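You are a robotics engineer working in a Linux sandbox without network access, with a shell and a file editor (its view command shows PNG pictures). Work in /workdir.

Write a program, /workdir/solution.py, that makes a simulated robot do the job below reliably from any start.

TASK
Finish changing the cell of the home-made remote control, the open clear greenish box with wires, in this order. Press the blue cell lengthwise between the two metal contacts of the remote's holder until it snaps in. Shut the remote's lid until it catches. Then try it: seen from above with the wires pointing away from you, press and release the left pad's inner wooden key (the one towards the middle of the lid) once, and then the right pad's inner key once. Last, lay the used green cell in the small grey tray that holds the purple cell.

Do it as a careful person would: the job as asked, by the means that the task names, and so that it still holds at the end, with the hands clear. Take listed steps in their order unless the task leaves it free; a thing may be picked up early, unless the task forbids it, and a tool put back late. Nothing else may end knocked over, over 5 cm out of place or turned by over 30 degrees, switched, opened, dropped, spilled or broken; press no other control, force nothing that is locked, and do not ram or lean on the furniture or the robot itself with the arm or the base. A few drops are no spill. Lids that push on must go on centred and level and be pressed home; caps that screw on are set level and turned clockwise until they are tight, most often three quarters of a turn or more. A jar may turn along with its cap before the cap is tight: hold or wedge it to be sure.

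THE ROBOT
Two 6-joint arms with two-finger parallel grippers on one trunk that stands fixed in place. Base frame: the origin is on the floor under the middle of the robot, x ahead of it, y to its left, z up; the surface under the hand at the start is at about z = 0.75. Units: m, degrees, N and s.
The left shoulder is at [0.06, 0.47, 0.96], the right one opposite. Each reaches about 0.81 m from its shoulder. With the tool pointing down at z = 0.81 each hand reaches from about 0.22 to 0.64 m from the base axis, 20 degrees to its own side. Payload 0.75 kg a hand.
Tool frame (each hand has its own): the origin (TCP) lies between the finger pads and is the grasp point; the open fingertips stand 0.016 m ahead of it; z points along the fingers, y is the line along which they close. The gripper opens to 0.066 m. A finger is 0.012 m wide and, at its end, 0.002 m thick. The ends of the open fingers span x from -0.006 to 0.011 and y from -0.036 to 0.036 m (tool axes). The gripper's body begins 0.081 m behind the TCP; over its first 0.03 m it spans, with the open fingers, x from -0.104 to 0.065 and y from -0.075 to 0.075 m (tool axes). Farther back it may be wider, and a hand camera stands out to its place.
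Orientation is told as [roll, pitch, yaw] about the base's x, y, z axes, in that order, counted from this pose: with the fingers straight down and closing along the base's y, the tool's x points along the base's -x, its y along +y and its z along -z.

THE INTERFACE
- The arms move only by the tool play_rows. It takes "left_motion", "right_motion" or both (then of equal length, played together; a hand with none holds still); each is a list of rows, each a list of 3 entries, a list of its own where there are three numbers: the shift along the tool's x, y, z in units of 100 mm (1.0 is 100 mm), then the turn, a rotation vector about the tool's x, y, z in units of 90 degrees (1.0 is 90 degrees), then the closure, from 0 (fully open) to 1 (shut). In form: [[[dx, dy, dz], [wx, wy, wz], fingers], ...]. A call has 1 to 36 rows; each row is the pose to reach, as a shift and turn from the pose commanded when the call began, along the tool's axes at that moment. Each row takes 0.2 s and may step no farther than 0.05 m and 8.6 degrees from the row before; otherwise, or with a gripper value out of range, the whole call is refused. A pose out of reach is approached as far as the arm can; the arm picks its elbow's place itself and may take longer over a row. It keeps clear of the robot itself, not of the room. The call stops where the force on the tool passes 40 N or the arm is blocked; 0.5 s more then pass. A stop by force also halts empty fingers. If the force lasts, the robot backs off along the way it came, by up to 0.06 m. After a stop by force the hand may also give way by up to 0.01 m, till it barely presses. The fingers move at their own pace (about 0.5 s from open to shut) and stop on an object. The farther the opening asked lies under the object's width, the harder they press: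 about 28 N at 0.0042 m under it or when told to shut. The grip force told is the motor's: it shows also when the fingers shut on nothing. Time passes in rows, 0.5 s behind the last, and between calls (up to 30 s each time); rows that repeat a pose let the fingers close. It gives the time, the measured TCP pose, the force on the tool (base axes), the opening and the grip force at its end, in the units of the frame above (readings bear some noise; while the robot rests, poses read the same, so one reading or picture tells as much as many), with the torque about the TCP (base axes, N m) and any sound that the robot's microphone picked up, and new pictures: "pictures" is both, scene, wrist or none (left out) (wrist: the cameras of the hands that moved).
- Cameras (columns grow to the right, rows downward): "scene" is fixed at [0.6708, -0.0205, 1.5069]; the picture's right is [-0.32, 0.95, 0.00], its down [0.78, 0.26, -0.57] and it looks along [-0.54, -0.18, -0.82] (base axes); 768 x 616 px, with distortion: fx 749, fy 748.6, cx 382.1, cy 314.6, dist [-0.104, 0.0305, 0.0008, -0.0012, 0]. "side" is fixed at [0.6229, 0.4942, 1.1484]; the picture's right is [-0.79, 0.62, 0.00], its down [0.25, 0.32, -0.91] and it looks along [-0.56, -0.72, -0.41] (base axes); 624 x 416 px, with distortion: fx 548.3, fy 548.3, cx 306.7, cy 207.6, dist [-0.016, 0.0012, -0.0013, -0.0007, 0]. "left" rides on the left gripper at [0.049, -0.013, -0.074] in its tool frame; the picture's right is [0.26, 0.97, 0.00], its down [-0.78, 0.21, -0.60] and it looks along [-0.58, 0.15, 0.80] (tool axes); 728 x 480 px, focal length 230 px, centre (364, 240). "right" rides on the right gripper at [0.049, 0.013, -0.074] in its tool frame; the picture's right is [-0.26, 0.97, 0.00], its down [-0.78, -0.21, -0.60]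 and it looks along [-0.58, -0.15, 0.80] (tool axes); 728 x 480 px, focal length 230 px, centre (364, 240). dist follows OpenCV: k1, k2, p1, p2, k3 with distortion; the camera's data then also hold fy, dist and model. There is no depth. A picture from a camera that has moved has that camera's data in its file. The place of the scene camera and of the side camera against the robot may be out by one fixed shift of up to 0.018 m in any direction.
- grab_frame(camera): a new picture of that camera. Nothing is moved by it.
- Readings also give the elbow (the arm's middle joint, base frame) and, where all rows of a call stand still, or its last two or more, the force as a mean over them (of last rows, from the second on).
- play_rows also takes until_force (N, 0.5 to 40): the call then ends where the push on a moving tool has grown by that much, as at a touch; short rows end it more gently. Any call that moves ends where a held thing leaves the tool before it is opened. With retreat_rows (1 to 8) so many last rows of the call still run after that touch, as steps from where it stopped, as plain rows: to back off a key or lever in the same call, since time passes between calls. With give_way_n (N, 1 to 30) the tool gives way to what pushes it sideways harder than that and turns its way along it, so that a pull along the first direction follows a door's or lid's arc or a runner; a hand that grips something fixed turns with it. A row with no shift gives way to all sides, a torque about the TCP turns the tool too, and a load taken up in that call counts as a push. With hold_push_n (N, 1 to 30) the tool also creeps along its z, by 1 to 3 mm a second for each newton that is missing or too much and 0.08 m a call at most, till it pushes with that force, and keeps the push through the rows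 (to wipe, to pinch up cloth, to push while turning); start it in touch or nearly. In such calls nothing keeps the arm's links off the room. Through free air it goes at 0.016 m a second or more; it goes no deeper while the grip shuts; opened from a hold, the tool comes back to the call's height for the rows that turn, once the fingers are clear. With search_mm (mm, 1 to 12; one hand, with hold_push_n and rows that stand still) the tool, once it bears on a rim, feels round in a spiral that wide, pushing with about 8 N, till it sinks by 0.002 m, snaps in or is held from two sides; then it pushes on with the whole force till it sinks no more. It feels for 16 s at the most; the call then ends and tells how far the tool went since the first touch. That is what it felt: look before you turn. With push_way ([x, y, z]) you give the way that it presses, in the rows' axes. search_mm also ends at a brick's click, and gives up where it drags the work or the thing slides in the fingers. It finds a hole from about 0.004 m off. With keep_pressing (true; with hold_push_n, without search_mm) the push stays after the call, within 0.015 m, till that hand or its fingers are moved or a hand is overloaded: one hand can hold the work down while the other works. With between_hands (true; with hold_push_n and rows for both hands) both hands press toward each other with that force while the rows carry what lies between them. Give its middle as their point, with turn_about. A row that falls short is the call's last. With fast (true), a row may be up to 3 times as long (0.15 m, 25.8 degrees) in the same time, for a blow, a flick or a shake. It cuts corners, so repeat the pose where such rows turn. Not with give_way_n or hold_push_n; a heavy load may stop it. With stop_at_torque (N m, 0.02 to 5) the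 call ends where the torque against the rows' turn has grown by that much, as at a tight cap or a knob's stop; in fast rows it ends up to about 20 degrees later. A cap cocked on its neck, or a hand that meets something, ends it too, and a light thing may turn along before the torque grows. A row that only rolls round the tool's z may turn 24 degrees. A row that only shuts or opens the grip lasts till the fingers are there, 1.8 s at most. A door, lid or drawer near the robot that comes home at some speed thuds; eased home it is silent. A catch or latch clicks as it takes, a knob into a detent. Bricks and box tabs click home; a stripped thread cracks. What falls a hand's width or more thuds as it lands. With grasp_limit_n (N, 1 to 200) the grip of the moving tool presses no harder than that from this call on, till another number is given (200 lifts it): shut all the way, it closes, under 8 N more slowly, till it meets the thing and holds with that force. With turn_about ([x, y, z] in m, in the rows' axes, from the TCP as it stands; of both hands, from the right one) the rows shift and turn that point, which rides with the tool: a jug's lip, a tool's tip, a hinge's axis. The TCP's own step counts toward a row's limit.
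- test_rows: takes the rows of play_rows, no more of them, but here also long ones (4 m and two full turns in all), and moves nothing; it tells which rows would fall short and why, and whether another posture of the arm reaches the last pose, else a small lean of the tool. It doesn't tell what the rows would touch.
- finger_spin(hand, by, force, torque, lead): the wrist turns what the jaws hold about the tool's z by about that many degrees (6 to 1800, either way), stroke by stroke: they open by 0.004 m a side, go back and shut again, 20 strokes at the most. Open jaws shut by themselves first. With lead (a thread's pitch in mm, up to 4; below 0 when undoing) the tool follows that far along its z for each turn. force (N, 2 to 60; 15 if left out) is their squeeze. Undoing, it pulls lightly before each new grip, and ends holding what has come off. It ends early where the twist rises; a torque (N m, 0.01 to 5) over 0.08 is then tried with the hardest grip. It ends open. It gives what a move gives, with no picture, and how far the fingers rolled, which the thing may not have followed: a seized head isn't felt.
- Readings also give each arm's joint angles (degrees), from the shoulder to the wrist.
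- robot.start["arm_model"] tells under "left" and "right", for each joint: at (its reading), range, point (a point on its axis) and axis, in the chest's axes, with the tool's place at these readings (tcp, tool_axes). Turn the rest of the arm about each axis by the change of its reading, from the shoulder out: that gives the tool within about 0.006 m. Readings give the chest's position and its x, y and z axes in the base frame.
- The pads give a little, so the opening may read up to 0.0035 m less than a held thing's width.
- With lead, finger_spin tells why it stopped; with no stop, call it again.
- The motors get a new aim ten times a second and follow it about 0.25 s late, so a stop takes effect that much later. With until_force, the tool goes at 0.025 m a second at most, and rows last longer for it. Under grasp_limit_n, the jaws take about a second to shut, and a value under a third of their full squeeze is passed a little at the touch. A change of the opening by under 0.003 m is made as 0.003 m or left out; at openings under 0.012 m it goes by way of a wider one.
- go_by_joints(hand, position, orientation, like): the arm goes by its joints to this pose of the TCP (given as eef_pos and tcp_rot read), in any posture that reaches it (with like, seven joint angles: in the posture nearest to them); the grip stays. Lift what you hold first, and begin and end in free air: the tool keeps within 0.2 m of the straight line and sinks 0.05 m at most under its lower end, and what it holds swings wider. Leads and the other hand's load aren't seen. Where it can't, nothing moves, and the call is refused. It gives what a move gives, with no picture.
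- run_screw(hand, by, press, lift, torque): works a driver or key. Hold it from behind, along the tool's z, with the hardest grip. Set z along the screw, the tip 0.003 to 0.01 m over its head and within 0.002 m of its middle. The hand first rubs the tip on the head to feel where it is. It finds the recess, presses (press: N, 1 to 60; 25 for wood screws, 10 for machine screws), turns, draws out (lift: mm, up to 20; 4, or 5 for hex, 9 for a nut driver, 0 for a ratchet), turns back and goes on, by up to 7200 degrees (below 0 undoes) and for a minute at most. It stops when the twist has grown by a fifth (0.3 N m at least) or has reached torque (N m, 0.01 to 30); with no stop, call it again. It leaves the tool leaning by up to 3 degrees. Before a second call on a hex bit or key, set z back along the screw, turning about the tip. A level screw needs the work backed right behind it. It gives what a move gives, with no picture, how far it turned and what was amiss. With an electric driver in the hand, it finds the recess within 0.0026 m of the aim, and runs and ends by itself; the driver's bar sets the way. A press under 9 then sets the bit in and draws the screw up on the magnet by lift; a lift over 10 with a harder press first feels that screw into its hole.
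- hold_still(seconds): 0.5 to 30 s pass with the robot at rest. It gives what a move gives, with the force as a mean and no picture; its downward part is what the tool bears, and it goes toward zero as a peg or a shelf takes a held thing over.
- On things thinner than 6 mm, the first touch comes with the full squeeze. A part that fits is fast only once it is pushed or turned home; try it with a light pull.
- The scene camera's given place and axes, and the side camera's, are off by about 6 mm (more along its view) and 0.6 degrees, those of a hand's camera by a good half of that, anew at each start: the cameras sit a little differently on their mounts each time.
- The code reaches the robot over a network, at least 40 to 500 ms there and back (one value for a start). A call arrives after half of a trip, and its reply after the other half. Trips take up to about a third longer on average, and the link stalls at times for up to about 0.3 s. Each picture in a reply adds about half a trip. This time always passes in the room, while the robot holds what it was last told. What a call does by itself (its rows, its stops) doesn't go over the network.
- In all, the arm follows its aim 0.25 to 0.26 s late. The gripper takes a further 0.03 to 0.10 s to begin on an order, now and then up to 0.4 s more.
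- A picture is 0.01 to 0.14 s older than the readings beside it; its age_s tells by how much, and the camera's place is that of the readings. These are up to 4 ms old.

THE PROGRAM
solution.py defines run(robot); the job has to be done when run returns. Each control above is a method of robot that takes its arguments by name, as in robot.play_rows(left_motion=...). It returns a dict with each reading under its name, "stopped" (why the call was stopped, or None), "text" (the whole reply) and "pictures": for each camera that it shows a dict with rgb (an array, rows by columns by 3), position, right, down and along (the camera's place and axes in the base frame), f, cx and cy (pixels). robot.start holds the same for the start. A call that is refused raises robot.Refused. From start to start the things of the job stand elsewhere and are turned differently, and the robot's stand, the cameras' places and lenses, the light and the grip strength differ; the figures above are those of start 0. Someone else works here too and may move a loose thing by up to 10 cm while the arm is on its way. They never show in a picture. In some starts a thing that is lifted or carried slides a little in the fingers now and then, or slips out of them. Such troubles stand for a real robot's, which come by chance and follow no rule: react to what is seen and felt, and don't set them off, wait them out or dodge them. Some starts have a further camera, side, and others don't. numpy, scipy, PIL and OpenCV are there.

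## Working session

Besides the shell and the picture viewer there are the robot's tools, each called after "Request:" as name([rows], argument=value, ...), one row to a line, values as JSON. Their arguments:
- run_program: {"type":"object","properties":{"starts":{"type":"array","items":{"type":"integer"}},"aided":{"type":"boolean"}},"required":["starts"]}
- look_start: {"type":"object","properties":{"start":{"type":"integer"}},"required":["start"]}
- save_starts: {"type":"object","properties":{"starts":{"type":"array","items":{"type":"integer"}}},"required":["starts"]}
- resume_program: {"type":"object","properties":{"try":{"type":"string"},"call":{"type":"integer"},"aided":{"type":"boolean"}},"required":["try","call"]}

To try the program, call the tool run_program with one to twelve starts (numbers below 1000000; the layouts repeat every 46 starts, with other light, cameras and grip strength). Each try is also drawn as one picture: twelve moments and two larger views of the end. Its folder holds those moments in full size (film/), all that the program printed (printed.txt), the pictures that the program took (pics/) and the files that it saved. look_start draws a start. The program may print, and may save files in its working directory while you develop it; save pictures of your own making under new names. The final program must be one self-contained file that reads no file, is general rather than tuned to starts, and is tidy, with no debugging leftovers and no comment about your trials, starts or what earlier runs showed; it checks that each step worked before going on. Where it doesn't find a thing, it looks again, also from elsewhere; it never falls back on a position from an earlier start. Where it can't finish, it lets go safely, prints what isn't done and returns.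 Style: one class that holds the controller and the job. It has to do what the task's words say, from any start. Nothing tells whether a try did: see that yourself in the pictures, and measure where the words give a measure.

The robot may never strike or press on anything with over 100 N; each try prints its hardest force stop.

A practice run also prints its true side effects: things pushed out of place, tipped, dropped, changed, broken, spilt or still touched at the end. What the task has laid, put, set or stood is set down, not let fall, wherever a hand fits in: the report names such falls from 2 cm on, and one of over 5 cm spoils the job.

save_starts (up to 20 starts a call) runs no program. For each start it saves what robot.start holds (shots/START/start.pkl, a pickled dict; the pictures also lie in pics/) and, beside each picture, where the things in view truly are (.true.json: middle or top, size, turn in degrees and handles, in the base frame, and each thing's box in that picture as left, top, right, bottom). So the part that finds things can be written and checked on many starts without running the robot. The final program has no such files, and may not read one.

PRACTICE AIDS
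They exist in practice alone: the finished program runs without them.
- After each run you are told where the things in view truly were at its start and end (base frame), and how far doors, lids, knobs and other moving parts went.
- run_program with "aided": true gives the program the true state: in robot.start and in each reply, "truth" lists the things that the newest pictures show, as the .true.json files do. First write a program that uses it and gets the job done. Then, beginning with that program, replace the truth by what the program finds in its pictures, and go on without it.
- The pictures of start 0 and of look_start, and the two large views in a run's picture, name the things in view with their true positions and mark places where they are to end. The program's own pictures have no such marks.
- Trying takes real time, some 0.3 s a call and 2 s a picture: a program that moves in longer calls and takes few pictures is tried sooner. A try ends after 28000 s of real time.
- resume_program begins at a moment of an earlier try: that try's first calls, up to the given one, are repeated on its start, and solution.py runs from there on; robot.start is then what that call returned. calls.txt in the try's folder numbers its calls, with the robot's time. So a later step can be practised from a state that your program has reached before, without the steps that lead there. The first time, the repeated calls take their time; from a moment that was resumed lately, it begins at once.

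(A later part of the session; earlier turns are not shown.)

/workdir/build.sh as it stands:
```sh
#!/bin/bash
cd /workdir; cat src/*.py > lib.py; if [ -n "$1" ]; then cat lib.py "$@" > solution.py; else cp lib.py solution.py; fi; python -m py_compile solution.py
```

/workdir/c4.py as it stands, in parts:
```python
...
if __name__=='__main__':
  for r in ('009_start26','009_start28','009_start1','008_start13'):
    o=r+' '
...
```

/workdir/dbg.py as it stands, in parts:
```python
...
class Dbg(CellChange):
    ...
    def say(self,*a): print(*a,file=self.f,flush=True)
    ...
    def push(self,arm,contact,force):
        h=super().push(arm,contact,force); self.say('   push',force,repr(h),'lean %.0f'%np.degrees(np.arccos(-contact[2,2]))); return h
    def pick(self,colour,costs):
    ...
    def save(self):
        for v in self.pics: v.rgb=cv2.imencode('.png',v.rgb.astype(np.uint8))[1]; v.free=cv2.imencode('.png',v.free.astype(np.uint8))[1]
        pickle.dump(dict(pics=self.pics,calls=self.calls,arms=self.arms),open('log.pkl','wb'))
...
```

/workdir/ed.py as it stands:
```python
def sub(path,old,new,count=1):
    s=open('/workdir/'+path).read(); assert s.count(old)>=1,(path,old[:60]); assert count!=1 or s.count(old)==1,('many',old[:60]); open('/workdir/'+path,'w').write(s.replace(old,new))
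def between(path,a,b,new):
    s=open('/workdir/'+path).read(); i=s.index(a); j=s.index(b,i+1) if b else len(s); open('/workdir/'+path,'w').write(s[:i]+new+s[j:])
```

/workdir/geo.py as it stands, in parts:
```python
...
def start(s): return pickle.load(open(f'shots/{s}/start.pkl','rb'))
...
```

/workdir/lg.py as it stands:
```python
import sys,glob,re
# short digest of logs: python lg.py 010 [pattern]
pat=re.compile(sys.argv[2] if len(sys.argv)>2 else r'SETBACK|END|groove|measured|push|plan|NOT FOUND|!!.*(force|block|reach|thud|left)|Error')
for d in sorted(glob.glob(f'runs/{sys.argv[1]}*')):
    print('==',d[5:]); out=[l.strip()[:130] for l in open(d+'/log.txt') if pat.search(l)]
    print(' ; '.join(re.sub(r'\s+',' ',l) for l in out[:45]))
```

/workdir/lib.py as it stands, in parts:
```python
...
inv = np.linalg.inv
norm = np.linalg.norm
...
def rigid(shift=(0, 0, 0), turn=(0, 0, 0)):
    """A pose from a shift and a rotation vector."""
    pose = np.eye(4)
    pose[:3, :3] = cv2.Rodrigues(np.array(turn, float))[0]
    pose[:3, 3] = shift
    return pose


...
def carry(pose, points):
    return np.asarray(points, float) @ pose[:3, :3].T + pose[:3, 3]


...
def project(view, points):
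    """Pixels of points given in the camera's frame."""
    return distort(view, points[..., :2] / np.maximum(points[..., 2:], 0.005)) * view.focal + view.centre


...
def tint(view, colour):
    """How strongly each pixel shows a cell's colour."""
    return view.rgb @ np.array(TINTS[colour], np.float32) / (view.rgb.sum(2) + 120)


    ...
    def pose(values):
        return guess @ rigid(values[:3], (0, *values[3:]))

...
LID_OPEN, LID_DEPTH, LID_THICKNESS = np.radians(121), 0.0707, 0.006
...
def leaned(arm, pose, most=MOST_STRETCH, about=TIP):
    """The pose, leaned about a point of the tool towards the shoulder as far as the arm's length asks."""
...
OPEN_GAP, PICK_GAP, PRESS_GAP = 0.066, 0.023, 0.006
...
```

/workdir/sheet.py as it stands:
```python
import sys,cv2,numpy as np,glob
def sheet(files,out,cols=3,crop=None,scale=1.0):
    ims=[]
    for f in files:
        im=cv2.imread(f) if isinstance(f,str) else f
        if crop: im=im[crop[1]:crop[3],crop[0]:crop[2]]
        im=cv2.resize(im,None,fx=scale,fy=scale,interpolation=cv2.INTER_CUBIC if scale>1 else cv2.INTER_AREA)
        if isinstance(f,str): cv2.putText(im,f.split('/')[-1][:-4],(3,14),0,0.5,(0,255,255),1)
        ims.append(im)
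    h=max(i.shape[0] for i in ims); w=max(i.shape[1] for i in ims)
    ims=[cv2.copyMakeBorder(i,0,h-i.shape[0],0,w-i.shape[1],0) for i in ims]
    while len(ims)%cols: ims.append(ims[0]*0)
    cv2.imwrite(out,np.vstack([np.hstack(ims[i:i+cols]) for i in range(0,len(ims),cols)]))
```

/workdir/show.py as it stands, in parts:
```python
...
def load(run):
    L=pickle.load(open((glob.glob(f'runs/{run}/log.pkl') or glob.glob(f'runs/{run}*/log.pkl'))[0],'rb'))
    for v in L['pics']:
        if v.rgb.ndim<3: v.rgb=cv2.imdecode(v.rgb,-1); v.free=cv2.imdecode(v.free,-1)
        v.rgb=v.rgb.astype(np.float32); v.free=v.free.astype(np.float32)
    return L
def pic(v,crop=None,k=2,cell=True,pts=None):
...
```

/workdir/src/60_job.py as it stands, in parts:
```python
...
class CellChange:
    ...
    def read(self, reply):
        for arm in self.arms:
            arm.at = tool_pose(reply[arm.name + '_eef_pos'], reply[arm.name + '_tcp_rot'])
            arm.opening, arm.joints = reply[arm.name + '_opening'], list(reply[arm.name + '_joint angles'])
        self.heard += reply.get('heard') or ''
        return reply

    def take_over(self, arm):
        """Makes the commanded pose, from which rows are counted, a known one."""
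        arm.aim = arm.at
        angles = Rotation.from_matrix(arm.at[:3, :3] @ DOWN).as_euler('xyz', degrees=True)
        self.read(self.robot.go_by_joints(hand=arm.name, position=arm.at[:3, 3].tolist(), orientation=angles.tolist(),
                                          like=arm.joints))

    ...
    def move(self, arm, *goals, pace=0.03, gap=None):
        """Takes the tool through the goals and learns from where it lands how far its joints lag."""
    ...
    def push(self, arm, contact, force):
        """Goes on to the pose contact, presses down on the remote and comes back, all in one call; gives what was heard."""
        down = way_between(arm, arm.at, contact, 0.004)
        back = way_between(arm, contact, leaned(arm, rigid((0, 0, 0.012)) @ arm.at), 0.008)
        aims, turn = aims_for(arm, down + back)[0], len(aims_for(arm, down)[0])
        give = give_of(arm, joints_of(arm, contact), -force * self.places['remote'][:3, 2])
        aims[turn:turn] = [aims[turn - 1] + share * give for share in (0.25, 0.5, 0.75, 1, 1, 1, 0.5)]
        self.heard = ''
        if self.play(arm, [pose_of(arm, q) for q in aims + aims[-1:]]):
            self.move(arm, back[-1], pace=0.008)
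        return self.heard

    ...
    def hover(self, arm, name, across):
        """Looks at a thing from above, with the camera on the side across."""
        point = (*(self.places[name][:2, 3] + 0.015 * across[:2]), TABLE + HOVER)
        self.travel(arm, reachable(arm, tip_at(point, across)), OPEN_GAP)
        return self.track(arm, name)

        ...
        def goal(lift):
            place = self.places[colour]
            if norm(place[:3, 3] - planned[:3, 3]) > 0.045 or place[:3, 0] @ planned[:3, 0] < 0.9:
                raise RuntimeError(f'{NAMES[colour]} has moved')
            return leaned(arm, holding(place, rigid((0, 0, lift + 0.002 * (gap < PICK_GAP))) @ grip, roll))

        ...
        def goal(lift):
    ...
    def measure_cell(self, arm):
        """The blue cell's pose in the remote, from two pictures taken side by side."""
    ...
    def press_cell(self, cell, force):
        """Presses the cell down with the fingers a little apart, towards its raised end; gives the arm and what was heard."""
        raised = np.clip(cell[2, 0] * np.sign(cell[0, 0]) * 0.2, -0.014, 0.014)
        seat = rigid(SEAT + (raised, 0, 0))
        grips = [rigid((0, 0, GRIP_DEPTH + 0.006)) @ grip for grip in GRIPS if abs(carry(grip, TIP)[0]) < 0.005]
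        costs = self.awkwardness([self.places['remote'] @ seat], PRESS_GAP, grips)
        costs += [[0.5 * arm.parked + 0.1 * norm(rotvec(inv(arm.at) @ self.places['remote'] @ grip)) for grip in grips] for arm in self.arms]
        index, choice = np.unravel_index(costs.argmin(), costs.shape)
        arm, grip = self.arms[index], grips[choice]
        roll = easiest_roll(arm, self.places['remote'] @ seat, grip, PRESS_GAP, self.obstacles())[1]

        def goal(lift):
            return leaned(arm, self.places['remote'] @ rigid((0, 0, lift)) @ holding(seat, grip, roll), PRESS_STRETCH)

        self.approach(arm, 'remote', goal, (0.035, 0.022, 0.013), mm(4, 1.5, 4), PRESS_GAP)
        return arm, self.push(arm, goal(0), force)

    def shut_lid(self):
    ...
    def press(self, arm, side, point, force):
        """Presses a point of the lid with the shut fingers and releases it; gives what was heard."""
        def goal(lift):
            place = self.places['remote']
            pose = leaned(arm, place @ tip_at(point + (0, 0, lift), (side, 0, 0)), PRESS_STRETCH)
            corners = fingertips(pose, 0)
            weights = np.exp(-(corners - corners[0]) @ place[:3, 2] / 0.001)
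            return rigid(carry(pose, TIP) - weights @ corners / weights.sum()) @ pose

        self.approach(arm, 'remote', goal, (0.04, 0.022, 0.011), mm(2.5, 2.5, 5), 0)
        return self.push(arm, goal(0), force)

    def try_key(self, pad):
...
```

```bash
cd /workdir; for s in 1 13 2 12; do echo == $s; grep -E "cell\[|cell_in|measured|push|SETBACK|groove|plan|^pick|NOT FOUND" runs/010_start$s/log.txt | awk '/cell\[/{last=$0; next} {if(last!=""){sub(/.*tip/,"  tip",last); print last; last=""}; print}' | grep -v cell_in | cut -c1-130 | head -32; done
```

```text
== 1
     groove 7 axis [0. 1.] -0.18
pick blue t=43/43
   plan left total 3.8 here 1.2 side 1.0 off -8 pitch 20 roll 10
  tip[-14.3 -22.9  15.4] cell[ -3.8 -22.5  19.5] [ 0.  -0.5] true[ -3.3 -22.1  19. ] lid 120 rc [603 100] -55
   measured 0.92 [  0.2 -23.   14.6] [56.2  4.5 -9.9]
SETBACK 91.3 RuntimeError('the blue cell lies askew on the holder')
     groove 22 axis [ 0.6 -0.8] 0.06
     groove 23 axis [ 0.6 -0.8] -0.01
     groove 24 axis [ 0.6 -0.8] 0.18
pick blue t=117/128
   plan left total 8.8 here 6.3 side 1.0 off -8 pitch 23 roll 0
  tip[-11.1 -25.2  14.7] cell[  0.9 -23.9  16.3] [  6.1 -11.4] true[ -1.3 -22.3  32. ] lid 125 rc [627 116] -60
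   31 left remote [0.09, 0.25] 1.1s NOT FOUND
SETBACK 150.9 RuntimeError('the remote is not where it was')
     groove 35 axis [ 0.6 -0.7] 0.27
pick blue t=190/232
   plan left total 10.2 here 8.3 side -1.0 off -8 pitch 23 roll 10
   42 left remote [-0.04, 0.09] 1.3s NOT FOUND
SETBACK 213.7 RuntimeError('the remote is not where it was')
     groove 46 axis [ 0.6 -0.7] 0.16
pick blue t=251/326
   plan left total 15.7 here 12.7 side 1.0 off -8 pitch 23 roll 10
   53 left remote [-0.02, 0.33] 1.1s NOT FOUND
SETBACK 281.4 RuntimeError('the remote is not where it was')
     groove 57 axis [ 0.5 -0.8] 0.21
pick blue t=320/409
   plan left total 10.3 here 8.3 side 1.0 off -8 pitch 23 roll 10
  tip[-10.7 -24.2  12.4] cell[  1.2 -23.4  16. ] [  4.5 -11.8] true[ -0.7 -21.9  30. ] lid 125 rc [605 103] -58
   65 left remote [0.05, 0.25] 1.2s NOT FOUND
SETBACK 359.2 RuntimeError('the remote is not where it was')
     groove 69 axis [ 0.7 -0.7] 0.13
pick blue t=404/475
== 13
     groove 7 axis [0. 1.] -0.16
pick blue t=32/35
   plan right total 1.1 here 0.1 side -1.0 off 0 pitch 0 roll 5
  tip[  3.4 -22.3  14.6] cell[  2.6 -21.3  19.6] [-0.4  0.6] true[  3.8 -21.9  15. ] lid 121 rc [ 389 -120] -2
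   measured 0.95 [  3.6 -22.7  14.6] [55.8 -1.6 13.1]
   push 12 '' lean 2
   measured 0.95 [  3.6 -22.8  14.3] [55.6 -1.3 13.8]
   push 18 '' lean 2
   measured 0.95 [  3.6 -22.7  14.3] [55.5 -1.  14.2]
   push 24 '' lean 2
   measured 0.94 [  3.5 -22.7  14.4] [55.5 -1.  14.2]
SETBACK 107.2 RuntimeError('the blue cell did not snap in')
     groove 38 axis [ 1.  -0.1] 0.12
pick blue t=115/151
   plan right total 2.6 here 2.7 side -1.0 off 0 pitch 0 roll 0
  tip[ -1.  -21.1  17.9] cell[  0.6 -20.9  18.7] [0.3 2.2] true[  0.4 -21.   19. ] lid 122 rc [ 396 -112] -1
   measured 0.91 [ -1.  -21.4  14.8] [56.1  1.  11.5]
   push 12 '' lean 2
   measured 0.95 [ -0.9 -21.7  13.8] [55.9  1.4 12.7]
   push 18 'snap' lean 2
   measured 0.85 [ -0.8 -22.   10.6] [57.   2.2  5.4]
   push 10 'click' lean 13
   push 8 'click, click, click, click' lean 3
   push 8 'click, click' lean 3
pick green t=257/331
   plan left total 0.1 here 0.1 side 1.0 off -0 pitch -4 roll 0
SETBACK 267.5 RuntimeError('the green cell has moved')
pick green t=277/345
   plan left total 1.1 here 0.9 side -1.0 off -1 pitch -8 roll -15
  tip[ 3.  -1.5  9.3] cell[ 4.6 -2.  11.3] [ 0.2 -1.6] true[ 4. -2. 11.]
== 2
     groove 7 axis [0.1 1. ] -0.22
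pick blue t=39/41
   plan right total 0.0 here 0.0 side 1.0 off 0 pitch 0 roll 0
pick blue t=64/70
   plan left total 1.2 here 0.0 side 1.0 off -0 pitch -4 roll 0
  tip[  4.7 -22.   14.2] cell[  2.3 -21.8  16.1] [ 1.1 10.4] true[  0.5 -22.2  16. ] lid 121 rc [518 108] 143
   measured 0.98 [  0.7 -22.1  14.4] [55.6  2.4 13.7]
   push 12 '' lean 3
   measured 0.92 [  0.8 -22.2  14.2] [55.7  1.4 13.5]
   push 18 '' lean 3
   measured 0.96 [  0.6 -22.3  13.6] [55.7  1.4 13.4]
   push 24 '' lean 3
   measured 0.95 [  0.6 -22.4  13.9] [55.7  1.2 13.3]
SETBACK 144.7 RuntimeError('the blue cell did not snap in')
     groove 44 axis [-0.8  0.6] 0.05
     groove 45 axis [-0.8  0.6] 0.09
pick blue t=156/192
   plan left total 5.0 here 4.1 side 1.0 off 9 pitch -16 roll -15
  tip[ 12.9 -21.5  15.3] cell[  2.9 -21.6  17.9] [0.2 0.5] true[  2.8 -20.4  19. ] lid 122 rc [519 108] 143
   measured 0.89 [  7.8 -21.5  15. ] [55.8  1.5 13. ]
SETBACK 189.0 RuntimeError('the blue cell lies askew on the holder')
     groove 60 axis [-0.8  0.5] 0.07
     groove 61 axis [-0.8  0.5] 0.07
pick blue t=200/249
   plan left total 3.4 here 3.0 side 1.0 off 10 pitch -4 roll -15
  tip[ 10.  -22.6  14.2] cell[  2.9 -22.4  18.2] [0.2 1.6] true[  2.1 -22.3  19. ] lid 124 rc [513 110] 148
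   measured 0.99 [  0.8 -22.2  14.7] [55.6  1.7 13.7]
   push 12 '' lean 3
   measured 0.96 [  0.5 -22.   13.5] [55.9  1.3 12.6]
   push 18 'snap' lean 3
   measured 0.86 [ -0.2 -22.2   9.7] [57.   1.5  5.2]
  !! 273.7 stopped in row 4 (left hand): the held thing left the tool; the commanded pose is now the measured one {'stopped in row
== 12
   6 scene blue [0.6, 0.12] 0.1s NOT FOUND
   7 side blue [0.54] 0.0s NOT FOUND
   8 left blue [0.27, 0.39] 0.1s NOT FOUND
     groove 10 axis [-0.  1.] -0.22
pick blue t=43/50
   plan right total 5.8 here 4.7 side 1.0 off 0 pitch 4 roll 15
  tip[ -2.9 -21.8  13.7] cell[  0.4 -22.   18. ] [-0.1 -3.1] true[ -0.7 -21.   16. ] lid 111 rc [ 394 -202] -88
   measured 0.86 [  0.2 -22.9  13.7] [ 56.2   1.7 -10.9]
SETBACK 75.0 RuntimeError('the blue cell lies askew on the holder')
     groove 25 axis [ 0.1 -1. ] 0.30
pick blue t=82/111
   plan right total 2.2 here 2.1 side 1.0 off 0 pitch 0 roll 5
  tip[  1.3 -21.9  13.7] cell[  1.2 -22.   16.3] [0.3 1. ] true[  0.2 -22.   16. ] lid 112 rc [ 399 -205] -88
   measured 0.95 [  0.4 -22.5  13.6] [57.3 -1.1 -1.7]
   push 12 'snap' lean 1
   measured 1.0 [  0.4 -22.3   9.3] [57.2 -1.6 -2. ]
   push 10 'click' lean 10
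   push 8 'click, click, click, click' lean 2
   push 8 'click, click' lean 2
pick green t=208/288
   plan left total 0.0 here 0.0 side -1.0 off 0 pitch 0 roll 0
  tip[-3.1 -1.5  8.3] cell[-0.1 -1.6 11.3] [-0.3 -4.2] true[-2. -2. 13.]
```

```bash
cd /workdir; cut -c1-170 runs/010_start1/log.txt | sed -n '/^put/,/SETBACK 150/p' | grep -v "^     move" | cut -c1-160 | head -44; python show.py 010_start1 17 19 28 29 30 31
```

```text
put left remote t=66/65
   13 left remote [0.82] 0.1s d[-1.3 -1.6 -0.9] tip[-16.    4.6  42. ] cell[-5.4  5.1 46.4] [ 0.3 -0.4] true[-5.2  4.8 45. ] lid 120 rc [603 100] -55
   14 left remote [0.8] 0.1s d[ 0.2 -0.6  0.6] tip[-13.5 -21.7  28. ] cell[ -3.1 -21.2  32.2] [0.4 0.4] true[ -3.5 -20.7  31. ] lid 120 rc [603 100] -55
   15 left remote [0.8] 0.1s d[ 0.  -0.   0.3] tip[-13.7 -22.6  21.8] cell[ -3.1 -22.   26.6] [-0.   0.3] true[ -3.3 -22.1  25. ] lid 120 rc [603 100] -55
   16 left remote [0.8] 0.1s d[ 0.  -0.1 -0. ] tip[-14.  -22.8  19.6] cell[ -3.3 -22.3  24.3] [-0.   0.2] true[ -3.3 -22.1  23. ] lid 120 rc [603 100] -55
   17 left remote [0.79] 0.1s d[-0.1 -0.1 -0.3] tip[-12.1 -21.8  17.8] cell[ -1.6 -21.5  21.7] [-0.1  0.5] true[ -1.3 -21.1  21. ] lid 120 rc [603 100] -55
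   18 left remote [0.8] 0.1s d[ 0.  -0.1  0. ] tip[-14.3 -22.9  15.4] cell[ -3.8 -22.5  19.5] [ 0.  -0.5] true[ -3.3 -22.1  19. ] lid 120 rc [603 100] -55
   19 left remote [0.7] 0.2s d[3.4 2.6 0.2] tip[-28.4 -19.5  66.8] lid 125 rc [606 102] -56
   19 left blue [1.0] 0.0s d[ 4.9 -0.2 -3.7] tip[-31.5   4.8  49.1]
   cell_in [ -0.4 -23.   15.6] [56.9  5.1 -4.4] true [  0.2 -23.   15. ] 17
   20 left remote [0.66] 0.2s d[-0.9  0.2 -1.9] tip[-29.3  34.1  65.8] lid 125 rc [606 102] -56
   measured 0.92 [  0.2 -23.   14.6] [56.2  4.5 -9.9]
SETBACK 91.3 RuntimeError('the blue cell lies askew on the holder')
recover t=91/105
inspect remote t=94/107
   21 left remote [0.65] 0.1s d[1.8 0.9 1.9] tip[ 11.2  -2.7 102.5] lid 125 rc [606 102] -56
inspect blue t=96/109
   22 left blue [0.83] 0.0s d[ 1.2  0.8 -3.2] tip[-13.9  12.7  81.5]
find_plus_end left t=107/118
     groove 22 axis [ 0.6 -0.8] 0.06
   23 left blue [0.93] 0.0s d[-1.5  2.7  3.4] tip[-24.2   7.2  82.5]
     groove 23 axis [ 0.6 -0.8] -0.01
   24 left blue [1.0] 0.0s d[ 1.9 -1.9  1.8] tip[-9.5  9.7 81.1]
     groove 24 axis [ 0.6 -0.8] 0.18
pick blue t=117/128
   plan left total 8.8 here 6.3 side 1.0 off -8 pitch 23 roll 0
   25 left blue [1.0] 0.0s d[ 0.4 -0.8  2.7] tip[-11.7  -6.7 106.2]
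   26 left blue [0.98] 0.0s d[-0.5 -1.4 -0.6] tip[-11.   -2.1  50.9]
   27 left blue [0.96] 0.0s d[-0.1 -0.6 -1.2] tip[-10.2  -1.   17.4]
   28 left blue [0.91] 0.0s d[-0.7 -0.6 -1.2] tip[-11.5  -0.6  -4. ]
     held 29 [0.91] 0.0125 [12.2 -0.4  0.9] 22.6 taken [12.1 -0.   0.9] 22.8
put left remote t=143/157
   30 left remote [0.1, 0.77] 1.2s d[19.   9.7 19.8] tip[-11.1 -25.2  14.7] cell[  0.9 -23.9  16.3] [  6.1 -11.4] true[ -1.3 -22.3  32. ] lid 125 rc [627 116] -
   31 left remote [0.09, 0.25] 1.1s NOT FOUND
SETBACK 150.9 RuntimeError('the remote is not where it was')
put left remote t=211/264
     held 42 [0.66, 0.69] 0.0125 [-2.5 -0.3  2.2] 16.0 taken [-5.  -0.2  2.5] 21.5
   42 left remote [-0.04, 0.09] 1.3s NOT FOUND
SETBACK 213.7 RuntimeError('the remote is not where it was')
recover t=214/275
 set_down left t=214/275
     held 43 [0.48, 0.65] 0.0125 [-0.8 -0.6 -2.5] 21.3 taken [-5.  -0.2  2.5] 21.5
inspect remote t=228/308
 survey remote t=228/308
```

View /workdir/v/a.png

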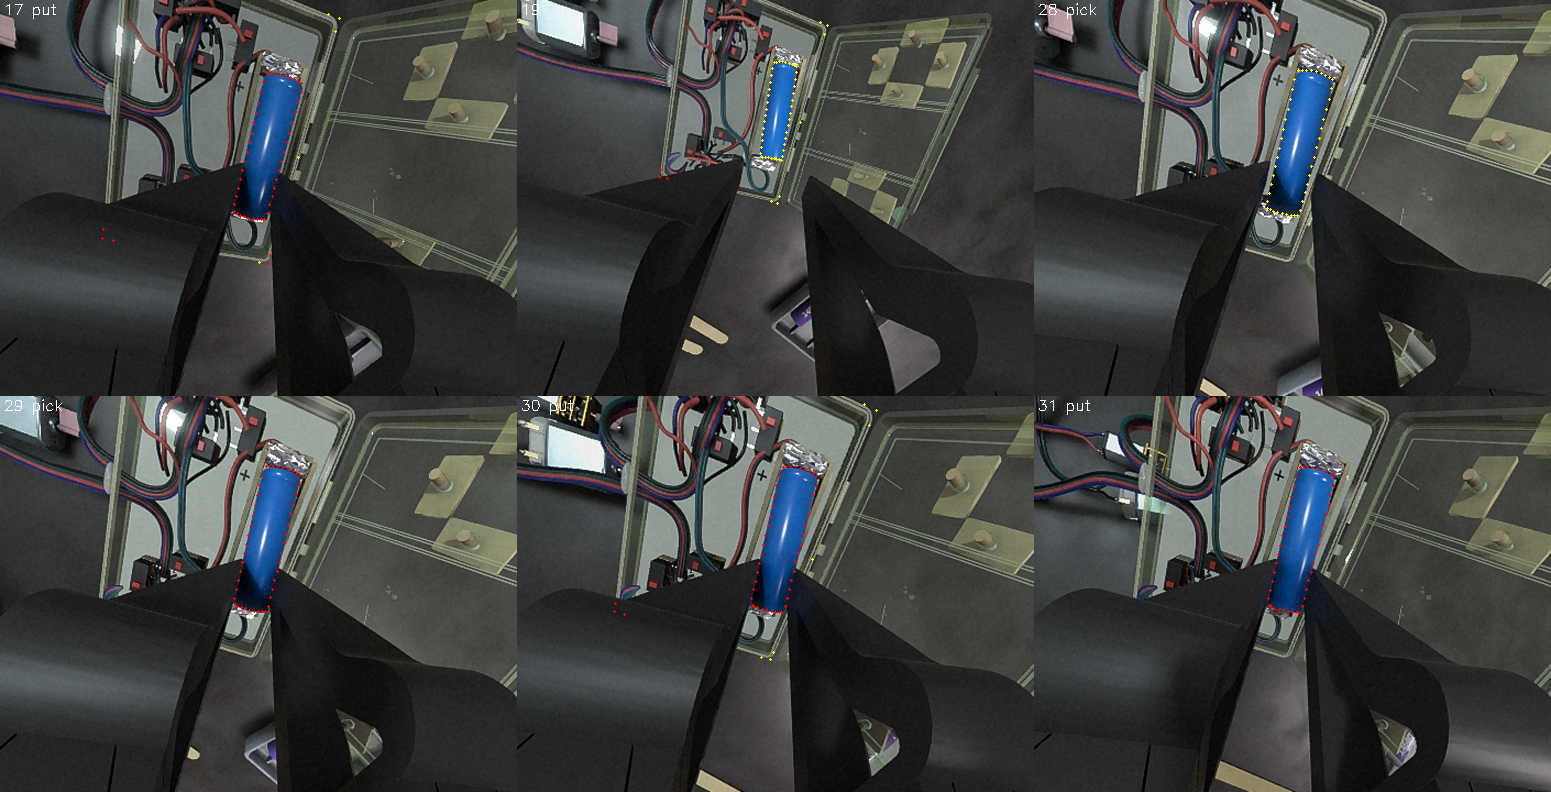

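```bash
cd /workdir
grep -n "press_cell" runs/010_start2/log.txt | head -2; grep -n "press_cell" runs/009_start1/log.txt | head -1; head -3 runs/010_start2/calls.txt | cut -c1-200; awk '{print}' runs/010_start2/calls.txt | sed -n '78,86p' | cut -c1-120; echo; sed -n '112,120p' runs/009_start1/calls.txt | cut -c1-120
```

```text
57:press_cell 12 t=105/125
68:press_cell 18 t=118/143
85:press_cell 12 t=184/109
1 0.8 s go_by_joints
2 3.6 s play_rows
3 4.7 s play_rows
78 110.3 s grab_frame
79 114.2 s play_rows
80 115.4 s play_rows
81 115.5 s grab_frame
82 117.6 s play_rows
83 117.7 s grab_frame
84 120.7 s play_rows
85 120.7 s grab_frame
86 122.2 s play_rows

112 216.6 s grab_frame
113 218.4 s play_rows
114 218.8 s grab_frame
115 220.2 s play_rows
116 220.5 s grab_frame
117 225.1 s play_rows
118 226.5 s play_rows
119 226.8 s grab_frame
120 229.2 s play_rows
```

```bash
cd /workdir; python - <<'E'
from ed import *
J='src/60_job.py'
sub(J,'''"""Goes on to the pose contact, presses down on the remote and comes back, all in one call; gives what was heard."""''','''"""Goes on to the pose contact, presses with a force (remote's axes) and comes back in one call; gives what was heard."""''')
sub(J,"-force * self.places['remote'][:3, 2])","self.places['remote'][:3, :3] @ force)")
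sub(J,"""        return arm, self.push(arm, goal(0), force)
""","""        return arm, self.push(arm, goal(0), (-force * raised / 0.028, 0, -force))
""")
sub(J,"""        return self.push(arm, goal(0), force)
""","""        return self.push(arm, goal(0), (0, 0, -force))
""")
sub('dbg.py',"self.say('   push',force,","self.say('   push',np.round(force),")
E
cat > res.py <<'E'

def resumed(robot,run,loaded,lid=LID_OPEN):
    """controller for a resumed try: camera mounts and lags from the earlier run's log"""
    global J
    now=robot.start; s=int(run.split('start')[-1]); L=pickle.load(open(f'/workdir/runs/{run}/log.pkl','rb'))
    fake=SimpleNamespace(start=pickle.load(open(f'/workdir/shots/{s}/start.pkl','rb')))
    J=Dbg(fake); J.robot=robot; J.read(now); J.loaded=loaded; J.lid=lid
    v=[v for v in L['pics'] if v.t<=now['t']+.01][-1]; J.places={**v.known,**v.found}; J.truth=dict(v.truth)
    for a,b in zip(J.arms,L['arms']):
        a.mount,a.lag=b.mount,b.lag; a.closure=1-a.opening/OPEN_GAP; a.parked=abs(a.at[1,3])>.4
        if v.cam==a.name and v.held: a.held=SimpleNamespace(**v.held); a.closure=1
        J.take_over(a)
    J.hand=next((a for a in J.arms if a.name==v.cam),None)
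    return J
def run(robot):
    t=round(robot.start['t'])
    try: scenario(robot,t)
    finally: J.say('END',J.t); J.save()
E
cat > x2.py <<'E'
def scenario(robot,t):
    J=resumed(robot,{121:'010_start2',229:'009_start1'}[t],True); arm=J.hand
    J.hover(arm,'remote',arm.at[:3,0]*(1,1,0)); J.move(arm,leaned(arm,rigid((0,0,-.06))@arm.at)); cell=J.measure_cell(arm)
    for f in (10,16,22,26):
        arm,h=J.press_cell(cell,f); cell=J.measure_cell(arm); print(f,h,cell[:3,3]*1e3,cell[:3,0]*57.3)
        if 'snap' in h: break
E
./build.sh dbg.py res.py x2.py
```

```text
(no output)
```

Request:
resume_program(try="010_start2", call=84)

```text
start 2: the program ran to its end; ended at 185 s after 55 calls; force stops 0; side effects: cell blue tipped; picture: runs/011_start2/film.png
truly, at the start (base frame, m): remote control middle [0.515, 0.109, 0.76], turned 143.0 degrees; remote control lid middle [0.552, 0.157, 0.792], turned to 120.2 degrees (shut 0.0, open 125.0); left pad inner key middle [0.571, 0.153, 0.795], slid to -0.0 (shut 0.0, open 0.002); right pad inner key middle [0.539, 0.178, 0.797], slid to -0.0 (shut 0.0, open 0.002); lithium cell middle [0.3, 0.096, 0.757], turned -161.0 degrees; cell tray top [0.39, 0.15, 0.753], turned -90.0 degrees; right pad forward key middle [0.533, 0.191, 0.809], slid to -0.0 (shut 0.0, open 0.002); lithium cell middle [0.35, -0.12, 0.757], turned -90.0 degrees; lithium cell middle [0.414, 0.15, 0.761], turned -89.0 degrees; right pad outer key middle [0.519, 0.192, 0.796], slid to -0.0 (shut 0.0, open 0.002); cell tray middle [0.39, 0.15, 0.757], turned -90.0 degrees; right pad reverse key middle [0.525, 0.179, 0.785], slid to -0.0 (shut 0.0, open 0.002); green and black wire middle [0.389, 0.024, 0.753];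 blue and red wire middle [0.388, 0.025, 0.753]; craft stick middle [0.49, 0.235, 0.751], turned -87.0 degrees; craft stick middle [0.497, 0.262, 0.751], turned -80.0 degrees
truly, at the end (base frame, m): remote control middle [0.507, 0.118, 0.76], turned 144.0 degrees; remote control lid middle [0.545, 0.168, 0.791], turned to 122.8 degrees (shut 0.0, open 125.0); left pad inner key middle [0.564, 0.164, 0.794], slid to -0.0 (shut 0.0, open 0.002); right pad inner key middle [0.531, 0.189, 0.795], slid to -0.0 (shut 0.0, open 0.002); lithium cell middle [0.3, 0.096, 0.757], turned -161.0 degrees; cell tray top [0.39, 0.15, 0.753], turned -90.0 degrees; right pad outer switch plunger middle [0.469, 0.138, 0.764], slid to -0.0 (shut 0.0, open 0.001); far gear motor flag middle [0.445, 0.063, 0.755], turned to -0.0 degrees (shut 0.0, open 360.0); far small motor flag middle [0.453, 0.046, 0.758], turned to 0.0 degrees (shut 0.0, open 360.0); far small motor middle [0.45, 0.042, 0.758], turned -38.0 degrees; lithium cell middle [0.52, 0.136, 0.764], turned 145.0 degrees; far gear motor middle [0.429, 0.047, 0.755], turned -46.0 degrees; lithium cell middle [0.414, 0.15, 0.761], turned -89.0 degrees; right pad reverse key middle [0.517, 0.189, 0.784], slid to -0.0 (shut 0.0, open 0.002); left pad reverse key middle [0.571, 0.15, 0.783], slid to -0.0 (shut 0.0, open 0.002); right pad outer key middle [0.511, 0.203, 0.795], slid to -0.0 (shut 0.0, open 0.002)
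truly, parts that move: remote control lid turns from 0 (shut) to 125 (open) degrees: 120.2 at the start, 120.2 to 122.8 on the way, 122.8 at the end; left pad inner key slides from 0 (shut) to 2 (open) mm: -0 at the start, -0 to -0 on the way, -0 at the end; right pad inner key slides from 0 (shut) to 2 (open) mm: -0 at the start, -0 to -0 on the way, -0 at the end; right pad forward key slides from 0 (shut) to 2 (open) mm: -0 at the start, -0 to -0 on the way, -0 at the end; right pad outer key slides from 0 (shut) to 2 (open) mm: -0 at the start, -0 to -0 on the way, -0 at the end; right pad reverse key slides from 0 (shut) to 2 (open) mm: -0 at the start, -0 to -0 on the way, -0 at the end; far small motor flag turns from 0 (shut) to 360 (open) degrees: 0 at the start, 0 to 0 on the way, 0 at the end; test button slides from 0 (shut) to 2 (open) mm: -0 at the start, -0 to -0 on the way, -0 at the end
10  [  0.6 -22.2  13.8] [55.5  1.5 14. ]
16  [  0.7 -22.2  13.8] [55.5  1.1 14.2]
22  [  0.6 -22.2  13.9] [55.7  1.4 13.4]
26  [  0.5 -22.3  13.6] [55.7  1.4 13.5]
```

Request:
resume_program(try="009_start1", call=120)

```text
start 1: the program ran to its end; ended at 307 s after 58 calls; force stops 0; side effects: none; picture: runs/012_start1/film.png
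truly, at the start (base frame, m): remote control middle [0.603, 0.1, 0.76], turned -55.0 degrees; remote control lid middle [0.552, 0.066, 0.792], turned to 120.2 degrees (shut 0.0, open 125.0); left pad inner key middle [0.536, 0.076, 0.795], slid to -0.0 (shut 0.0, open 0.002); right pad inner key middle [0.559, 0.043, 0.797], slid to -0.0 (shut 0.0, open 0.002); lithium cell middle [0.371, 0.071, 0.757], turned 175.0 degrees; cell tray top [0.44, 0.15, 0.753], turned -90.0 degrees; craft stick offcut middle [0.475, 0.352, 0.751], turned 10.0 degrees; lithium cell middle [0.464, 0.15, 0.761], turned -89.0 degrees; cell tray middle [0.44, 0.15, 0.757], turned -90.0 degrees; lithium cell middle [0.4, -0.12, 0.757], turned -90.0 degrees; left pad outer key middle [0.52, 0.099, 0.797], slid to -0.0 (shut 0.0, open 0.002); craft stick middle [0.54, 0.316, 0.751], turned -82.0 degrees; craft stick middle [0.54, 0.235, 0.751], turned -87.0 degrees; craft stick middle [0.547, 0.262, 0.751], turned -80.0 degrees; left pad forward key middle [0.522, 0.083, 0.808], slid to -0.0 (shut 0.0, open 0.002); craft stick middle [0.554, 0.289, 0.751], turned -87.0 degrees
truly, at the end (base frame, m): remote control middle [0.588, 0.119, 0.76], turned -60.0 degrees; remote control lid middle [0.534, 0.088, 0.791], turned to 123.5 degrees (shut 0.0, open 125.0); left pad inner key middle [0.518, 0.099, 0.794], slid to -0.0 (shut 0.0, open 0.002); right pad inner key middle [0.538, 0.064, 0.795], slid to -0.0 (shut 0.0, open 0.002); lithium cell middle [0.371, 0.071, 0.757], turned 175.0 degrees; cell tray top [0.442, 0.149, 0.753], turned -90.0 degrees; lithium cell middle [0.569, 0.108, 0.764], turned -60.0 degrees; far small motor flag middle [0.682, 0.14, 0.758], turned to 0.0 degrees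 (shut 0.0, open 360.0); far small motor middle [0.686, 0.143, 0.758], turned 123.0 degrees; far gear motor flag middle [0.684, 0.122, 0.755], turned to -0.0 degrees (shut 0.0, open 360.0); left pad reverse key middle [0.517, 0.115, 0.783], slid to -0.0 (shut 0.0, open 0.002); far gear motor middle [0.704, 0.132, 0.755], turned 115.0 degrees; left pad outer key middle [0.503, 0.123, 0.795], slid to -0.0 (shut 0.0, open 0.002); left pad forward key middle [0.505, 0.107, 0.805], slid to -0.0 (shut 0.0, open 0.002); right pad reverse key middle [0.55, 0.057, 0.783], slid to -0.0 (shut 0.0, open 0.002); green and black wire middle [0.708, 0.139, 0.753]
truly, parts that move: remote control lid turns from 0 (shut) to 125 (open) degrees: 120.2 at the start, 120.2 to 123.5 on the way, 123.5 at the end; left pad inner key slides from 0 (shut) to 2 (open) mm: -0 at the start, -0 to -0 on the way, -0 at the end; right pad inner key slides from 0 (shut) to 2 (open) mm: -0 at the start, -0 to -0 on the way, -0 at the end; left pad outer key slides from 0 (shut) to 2 (open) mm: -0 at the start, -0 to -0 on the way, -0 at the end; left pad forward key slides from 0 (shut) to 2 (open) mm: -0 at the start, -0 to -0 on the way, -0 at the end; left pad reverse key slides from 0 (shut) to 2 (open) mm: -0 at the start, -0 to -0 on the way, -0 at the end; right pad forward key slides from 0 (shut) to 2 (open) mm: -0 at the start, -0 to -0 on the way, -0 at the end; right pad reverse key slides from 0 (shut) to 2 (open) mm: -0 at the start, -0 to -0 on the way, -0 at the end
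10  [  0.7 -21.9  15.1] [ 55.3  -1.1 -15.1]
16  [  0.7 -22.   14.7] [ 55.4  -1.  -14.6]
22  [  0.9 -22.1  14.9] [ 54.8  -0.9 -16.6]
26  [  0.5 -22.   15.3] [ 55.5  -0.3 -14.1]
```

```bash
cd /workdir; echo == 2; sed -n '/^raise_lid/,/^try_key/p' runs/010_start2/log.txt | cut -c1-120 | head -34;  echo == 9; sed -n '/^swing_lid/,/^inspect tray/p' runs/010_start9/log.txt | grep -v "^     move" | cut -c1-120 | tail -28; grep tray runs/010_start9/log.txt | head -12 | cut -c1-120; echo == 22; grep -v "^     move" runs/010_start22/log.txt | sed -n '3,26p' | cut -c1-130
```

```text
== 2
raise_lid left 1 t=260/327
     move left 261.7 1 err [2.6 1.3 2.5] str 0.967 lean 3
   85 left remote [0.82] 0.1s d[ 2.   1.7 -2.9] tip[  2.4 -61.1 110. ] lid 125 rc [509 114] 148
     move left 265.2 1 err [-1.1  1.8 -4.7] str 0.959 lean 13
   86 left remote [0.8] 0.1s d[-1.2 -1.1  0.2] tip[  4.5 -66.7  74.7] lid 125 rc [509 114] 148
   87 left remote [0.73] 0.1s d[-1.  -0.8 -0.1] tip[  3.1 -72.9  43.6] lid 125 rc [509 114] 148
     move left 272.2 1 err [2.5 2.9 1.4] str 0.959 lean 14
  !! 273.7 stopped in row 4 (left hand): the held thing left the tool; the commanded pose is now the measured one {'stop
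SETBACK 274.5 RuntimeError('the left arm was stopped (stopped in row 4 (left hand): the held thing left the tool; the co
recover t=274/349
     move left 276.5 1 err [-0.8 -2.   2.7] str 0.976 lean 14
raise_lid left 1 t=276/352
   88 left remote [0.14, 0.87] 1.1s d[ -4.9 -11.6  -0.5] tip[  1.2 -71.  109.8] lid 93 rc [502 101] 148
   89 left remote [0.8] 0.1s d[-1.2 -1.   0.6] tip[  3.2 -63.8  77.7] lid 93 rc [502 101] 148
     move left 282.7 1 err [-0.2  2.8 -3.3] str 0.957 lean 14
   90 left remote [0.72] 0.1s d[-1.  -0.8 -0. ] tip[  4.  -73.2  41.9] lid 96 rc [502 101] 148
     move left 284.1 1 err [-1.7 -0.1 -4.5] str 0.958 lean 14
     move left 293.7 1 err [-1.  -1.4  3.8] str 0.980 lean 14
swing_lid left 1 t=294/376
   91 left remote [0.85] 0.1s d[4.  4.4 1.4] tip[  2.2 -15.1 106.7] lid 74 rc [504 104] 148
   92 left remote [0.82] 0.2s d[-1.9 -0.3 -2.2] tip[  0.3 -33.5  77.9] lid 74 rc [504 104] 148
   93 left remote [0.74] 0.1s d[-0.3 -0.9  2.8] tip[ 0.  -0.5 62.3] lid 45 rc [504 104] 148
     move left 307.4 5 err [ 2.5 -2.8  4.2] str 0.961 lean 2
   94 left remote [0.69] 0.1s d[-2.1 -1.7  3.4] tip[-2.  21.4 36.7] lid 20 rc [504 104] 148
press left 1 10 t=307/397
     move left 309.0 1 err [ 1.  -1.1  4.8] str 0.967 lean 2
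     move left 310.3 1 err [-5.2  2.7 -4.6] str 0.965 lean 5
   95 left remote [0.56, 0.73] 1.1s d[-0.6 -0.2  5.3] tip[ 8.3 33.8 45.3] lid 20 rc [504 104] 148
   96 left remote [0.62] 0.1s d[-0.9  1.5 -3.9] tip[ 0.1 26.5 48.8] lid 20 rc [504 104] 148
   97 left remote [0.62] 0.1s d[-0.3 -0.8  0.8] tip[ 1.7 24.4 32.7] lid 20 rc [504 104] 148
  !! 318.8 None {'heard': 'click'}
   push 10 'click' lean 12
   98 left remote [0.76] 0.1s d[ 1.6  2.5 -7.5] tip[ 2.7 16.5 59.4] lid -0 rc [503 104] 148
try_key left t=320/409
== 9
   39 left remote [0.6] 0.1s d[-0.9  0.8  0.4] tip[ 0.4 19.8 36.8] lid 16 rc [469  -4] 99
press left -1 10 t=172/246
   40 left remote [0.54, 0.64] 1.1s d[-0.2 -0.9  3.4] tip[-2.3 32.5 55.9] lid 16 rc [469  -4] 99
   41 left remote [0.55, 0.64] 1.2s d[-1.   1.1  1.2] tip[-0.7 25.8 38.8] lid 16 rc [469  -4] 99
   42 left remote [0.53, 0.63] 1.2s d[-0.1 -0.1  0.1] tip[-0.8 28.1 29.9] lid 16 rc [469  -4] 99
   push 10 '' lean 11
press left -1 16 t=186/270
   43 left remote [0.66] 0.1s d[ 1.9  0.9 -3. ] tip[-0.3 22.3 67.3] lid 5 rc [469  -4] 99
   44 left remote [0.66] 0.1s d[-0.8 -0.5  0.1] tip[-2.8 24.5 45.4] lid 5 rc [469  -4] 99
   45 left remote [0.62] 0.1s d[-0.5  0.   0.1] tip[-1.  26.2 31.7] lid 5 rc [469  -4] 99
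  !! 196.5 None {'heard': 'click'}
   push 16 'click' lean 7
   46 left remote [0.68] 0.1s d[ 0.8  0.4 -0.2] tip[ 2.8 28.7 51.9] lid 4 rc [469  -4] 99
try_key left t=198/289
 press right 1 8 t=198/289
   47 right remote [0.73] 0.1s d[ 0.2  7.3 -3.4] tip[-20.6   6.9  65.1] lid 4 rc [469  -4] 99
   48 right remote [0.74] 0.1s d[-0.1  0.3 -0. ] tip[-12.7   5.5  47.2] lid 4 rc [469  -4] 99
   49 right remote [0.72] 0.1s d[-0.1  0.2  0.3] tip[-14.2   5.   34. ] lid 4 rc [469  -4] 99
  !! 217.9 None {'heard': 'click, click, click, click'}
   push 8 'click, click, click, click' lean 4
try_key right t=218/311
 press right 1 8 t=218/311
   50 right remote [0.78] 0.1s d[ 0.4 -0.3  0.1] tip[23.9  8.8 55.8] lid 5 rc [469  -3] 99
   51 right remote [0.76] 0.1s d[-0.2  0.2 -0.5] tip[25.4  7.9 43.1] lid 5 rc [469  -3] 99
   52 right remote [0.75] 0.1s d[ 0.2  0.  -0.3] tip[25.1  6.6 34.3] lid 5 rc [469  -3] 99
  !! 228.8 None {'heard': 'click, click, click'}
   push 8 'click, click, click' lean 10
inspect tray t=229/329
inspect tray t=229/329
 survey tray t=229/329
   53 scene tray [0.59, 0.46] 0.9s NOT FOUND
   54 side tray [0.45, 0.56] 0.9s at[331.3 115.1 747.6] vs true[-8.7 65.1 -2.4]
   55 left tray [-0.0, 0.32] 1.1s NOT FOUND
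SETBACK 243.2 RuntimeError('the tray is not where it was')
inspect tray t=243/346
 survey tray t=243/346
   56 left tray [0.5, 0.41] 1.0s NOT FOUND
   57 right tray [0.53, 0.37] 0.9s NOT FOUND
   58 left tray [0.52, 0.51] 0.9s NOT FOUND
   59 right tray [0.32, 0.52] 1.0s NOT FOUND
== 22
inspect remote t=20/20
 survey remote t=20/20
   4 scene remote [0.71, 0.77] 1.1s at[390.3  20.7 779.3] vs true[-8.7  6.7 29.3] lid 122 rc [399  14] 56
   5 right remote [0.62] 0.1s d[ 6.3  1.1 -7. ] tip[14.3 46.3 64.9] lid 122 rc [399  14] 56
inspect blue t=27/29
 survey blue t=27/29
   6 scene blue [0.82, 0.74] 0.1s at[ 349.1 -116.8  768.5] vs true[-0.9  3.2 11.5]
   7 right blue [0.61, 0.61] 0.1s d[ 2.7  3.9 -3.5] tip[10.   2.5 91.3]
find_plus_end right t=39/41
     groove 7 axis [0. 1.] -0.25
pick blue t=39/41
   plan right total 1.4 here 0.1 side -1.0 off 1 pitch 8 roll 0
   8 right blue [0.5, 0.74] 0.1s d[-1.7 -0.1 -1.4] tip[ 1.3  3.  96.5]
   9 right blue [0.72, 0.8] 0.1s d[1.  1.8 5.4] tip[-6.4  1.1 39.3]
   10 right blue [0.83] 0.0s d[ 1.  -2.5  0.8] tip[-1.9  0.4 12. ]
   11 right blue [0.8] 0.0s d[-0.2 -1.8 -3. ] tip[-1.9  1.9 -2.4]
   12 right blue [0.78] 0.0s d[ 0.1 -0.  -0.6] tip[-1.3  0.8 -2.7]
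SETBACK 52.2 RuntimeError('the blue cell has left the fingers')
recover t=52/57
inspect remote t=54/59
   14 right remote [0.64] 0.1s d[ 0.  -0.2  0.1] tip[19.5 44.7 66.7] lid 122 rc [399  14] 56
inspect blue t=57/62
   15 right blue [0.48, 0.59] 0.1s NOT FOUND
SETBACK 59.1 RuntimeError('the blue cell is not where it was')
```

```bash
cd /workdir; cat > c1.py <<'E'
from show import *
A=load('010_start22')['pics']; B=load('010_start9')['pics']
f=lambda v,c=(130,20,600,380),k=1.1: pic(v,c,k)
sheet([pic(A[4],(200,230,560,506),1.43),f(A[5]),f(A[12]),f(A[13]),f(B[5]),f(B[46]),pic(B[4],(260,230,620,506),1.43),f(B[56]),f(B[58])],'v/a.png',3)
E
python c1.py
```

```text
(no output)
```

View /workdir/v/a.png

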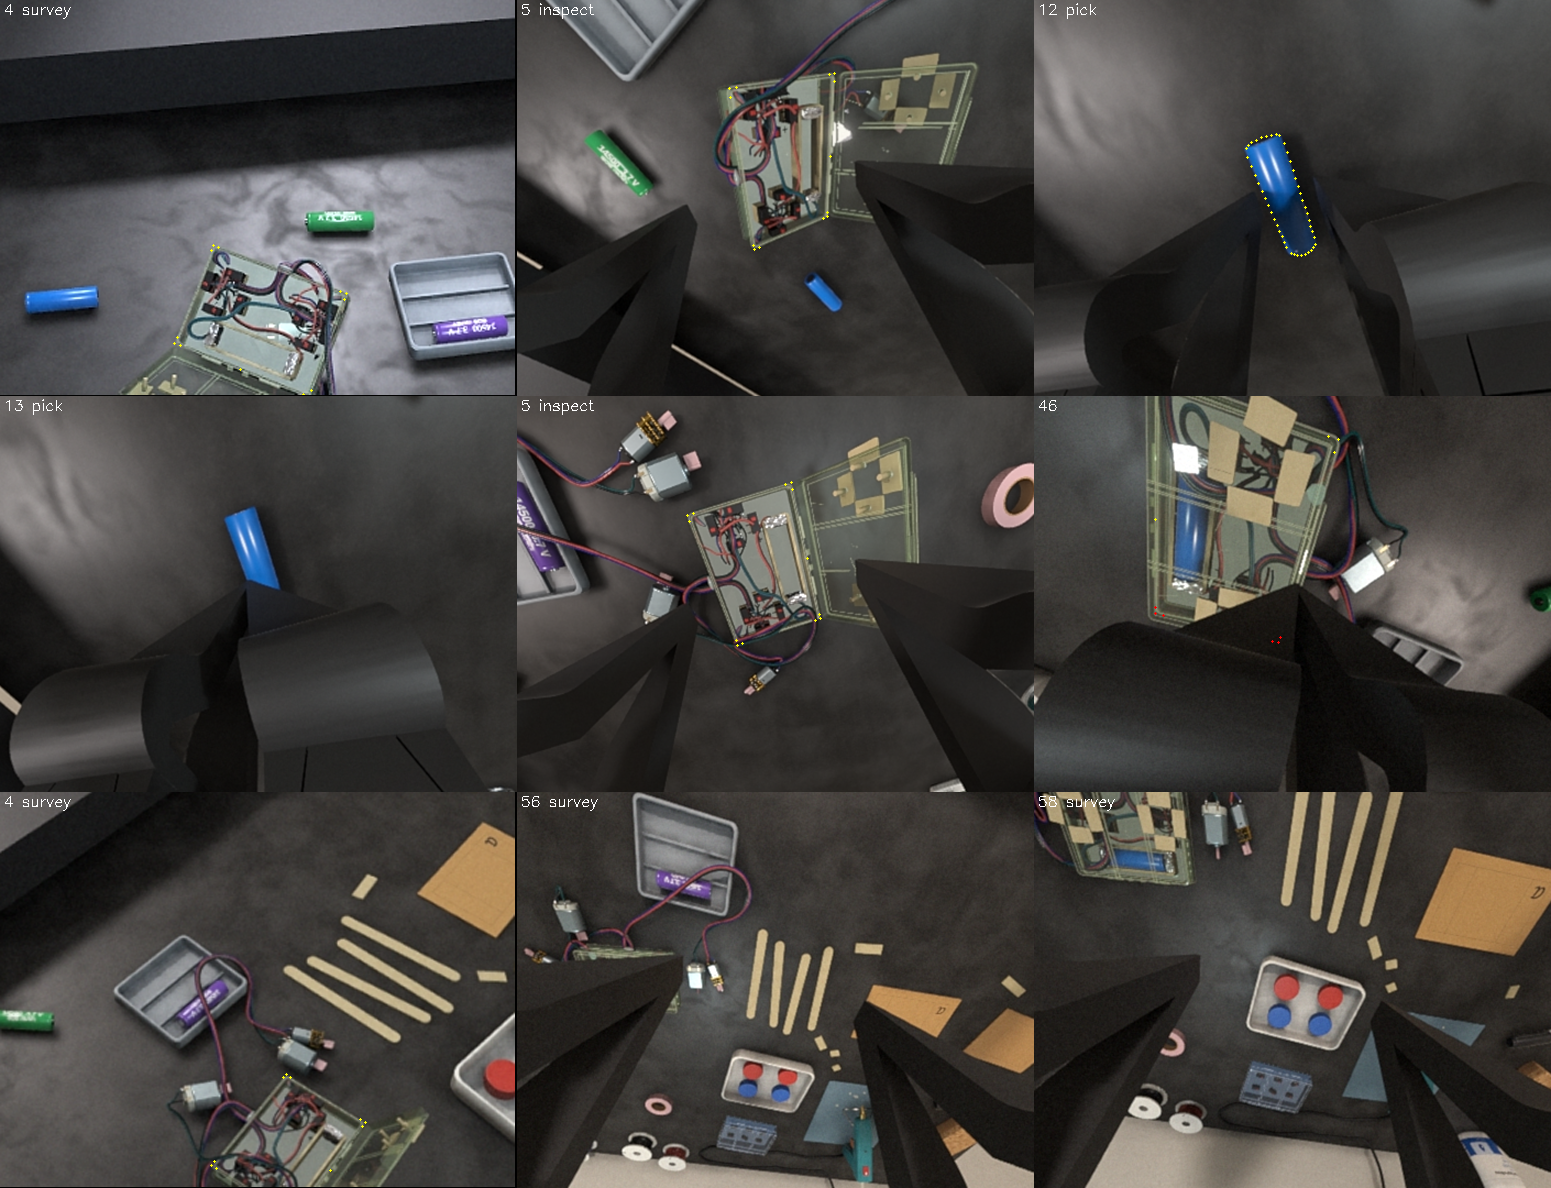

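```bash
cd /workdir; cat > c1.py <<'E'
from show import *
A=load('010_start22')['pics']; B=load('009_start28')['pics']
ims=[];ims2=[]
for v in (A[7],A[9],A[10],A[12],B[13]):
    C=v.found['blue']; c=project(v,carry(inv(v.pose),C[:3,3])).astype(int); r=int(.032*230/norm(C[:3,3]-v.pose[:3,3])); k=190/r
    crop=(c[0]-int(r*.8),c[1]-r,c[0]+int(r*.8),c[1]+r); ims.append(pic(v,crop,k))
    w=SimpleNamespace(**vars(v)); w.rgb=np.repeat((tint(v,'blue')*600+20).clip(0,255)[...,None],3,2); ims2.append(pic(w,crop,k))
sheet(ims+ims2,'v/a.png',5)
E
python c1.py
```

```text
(no output)
```

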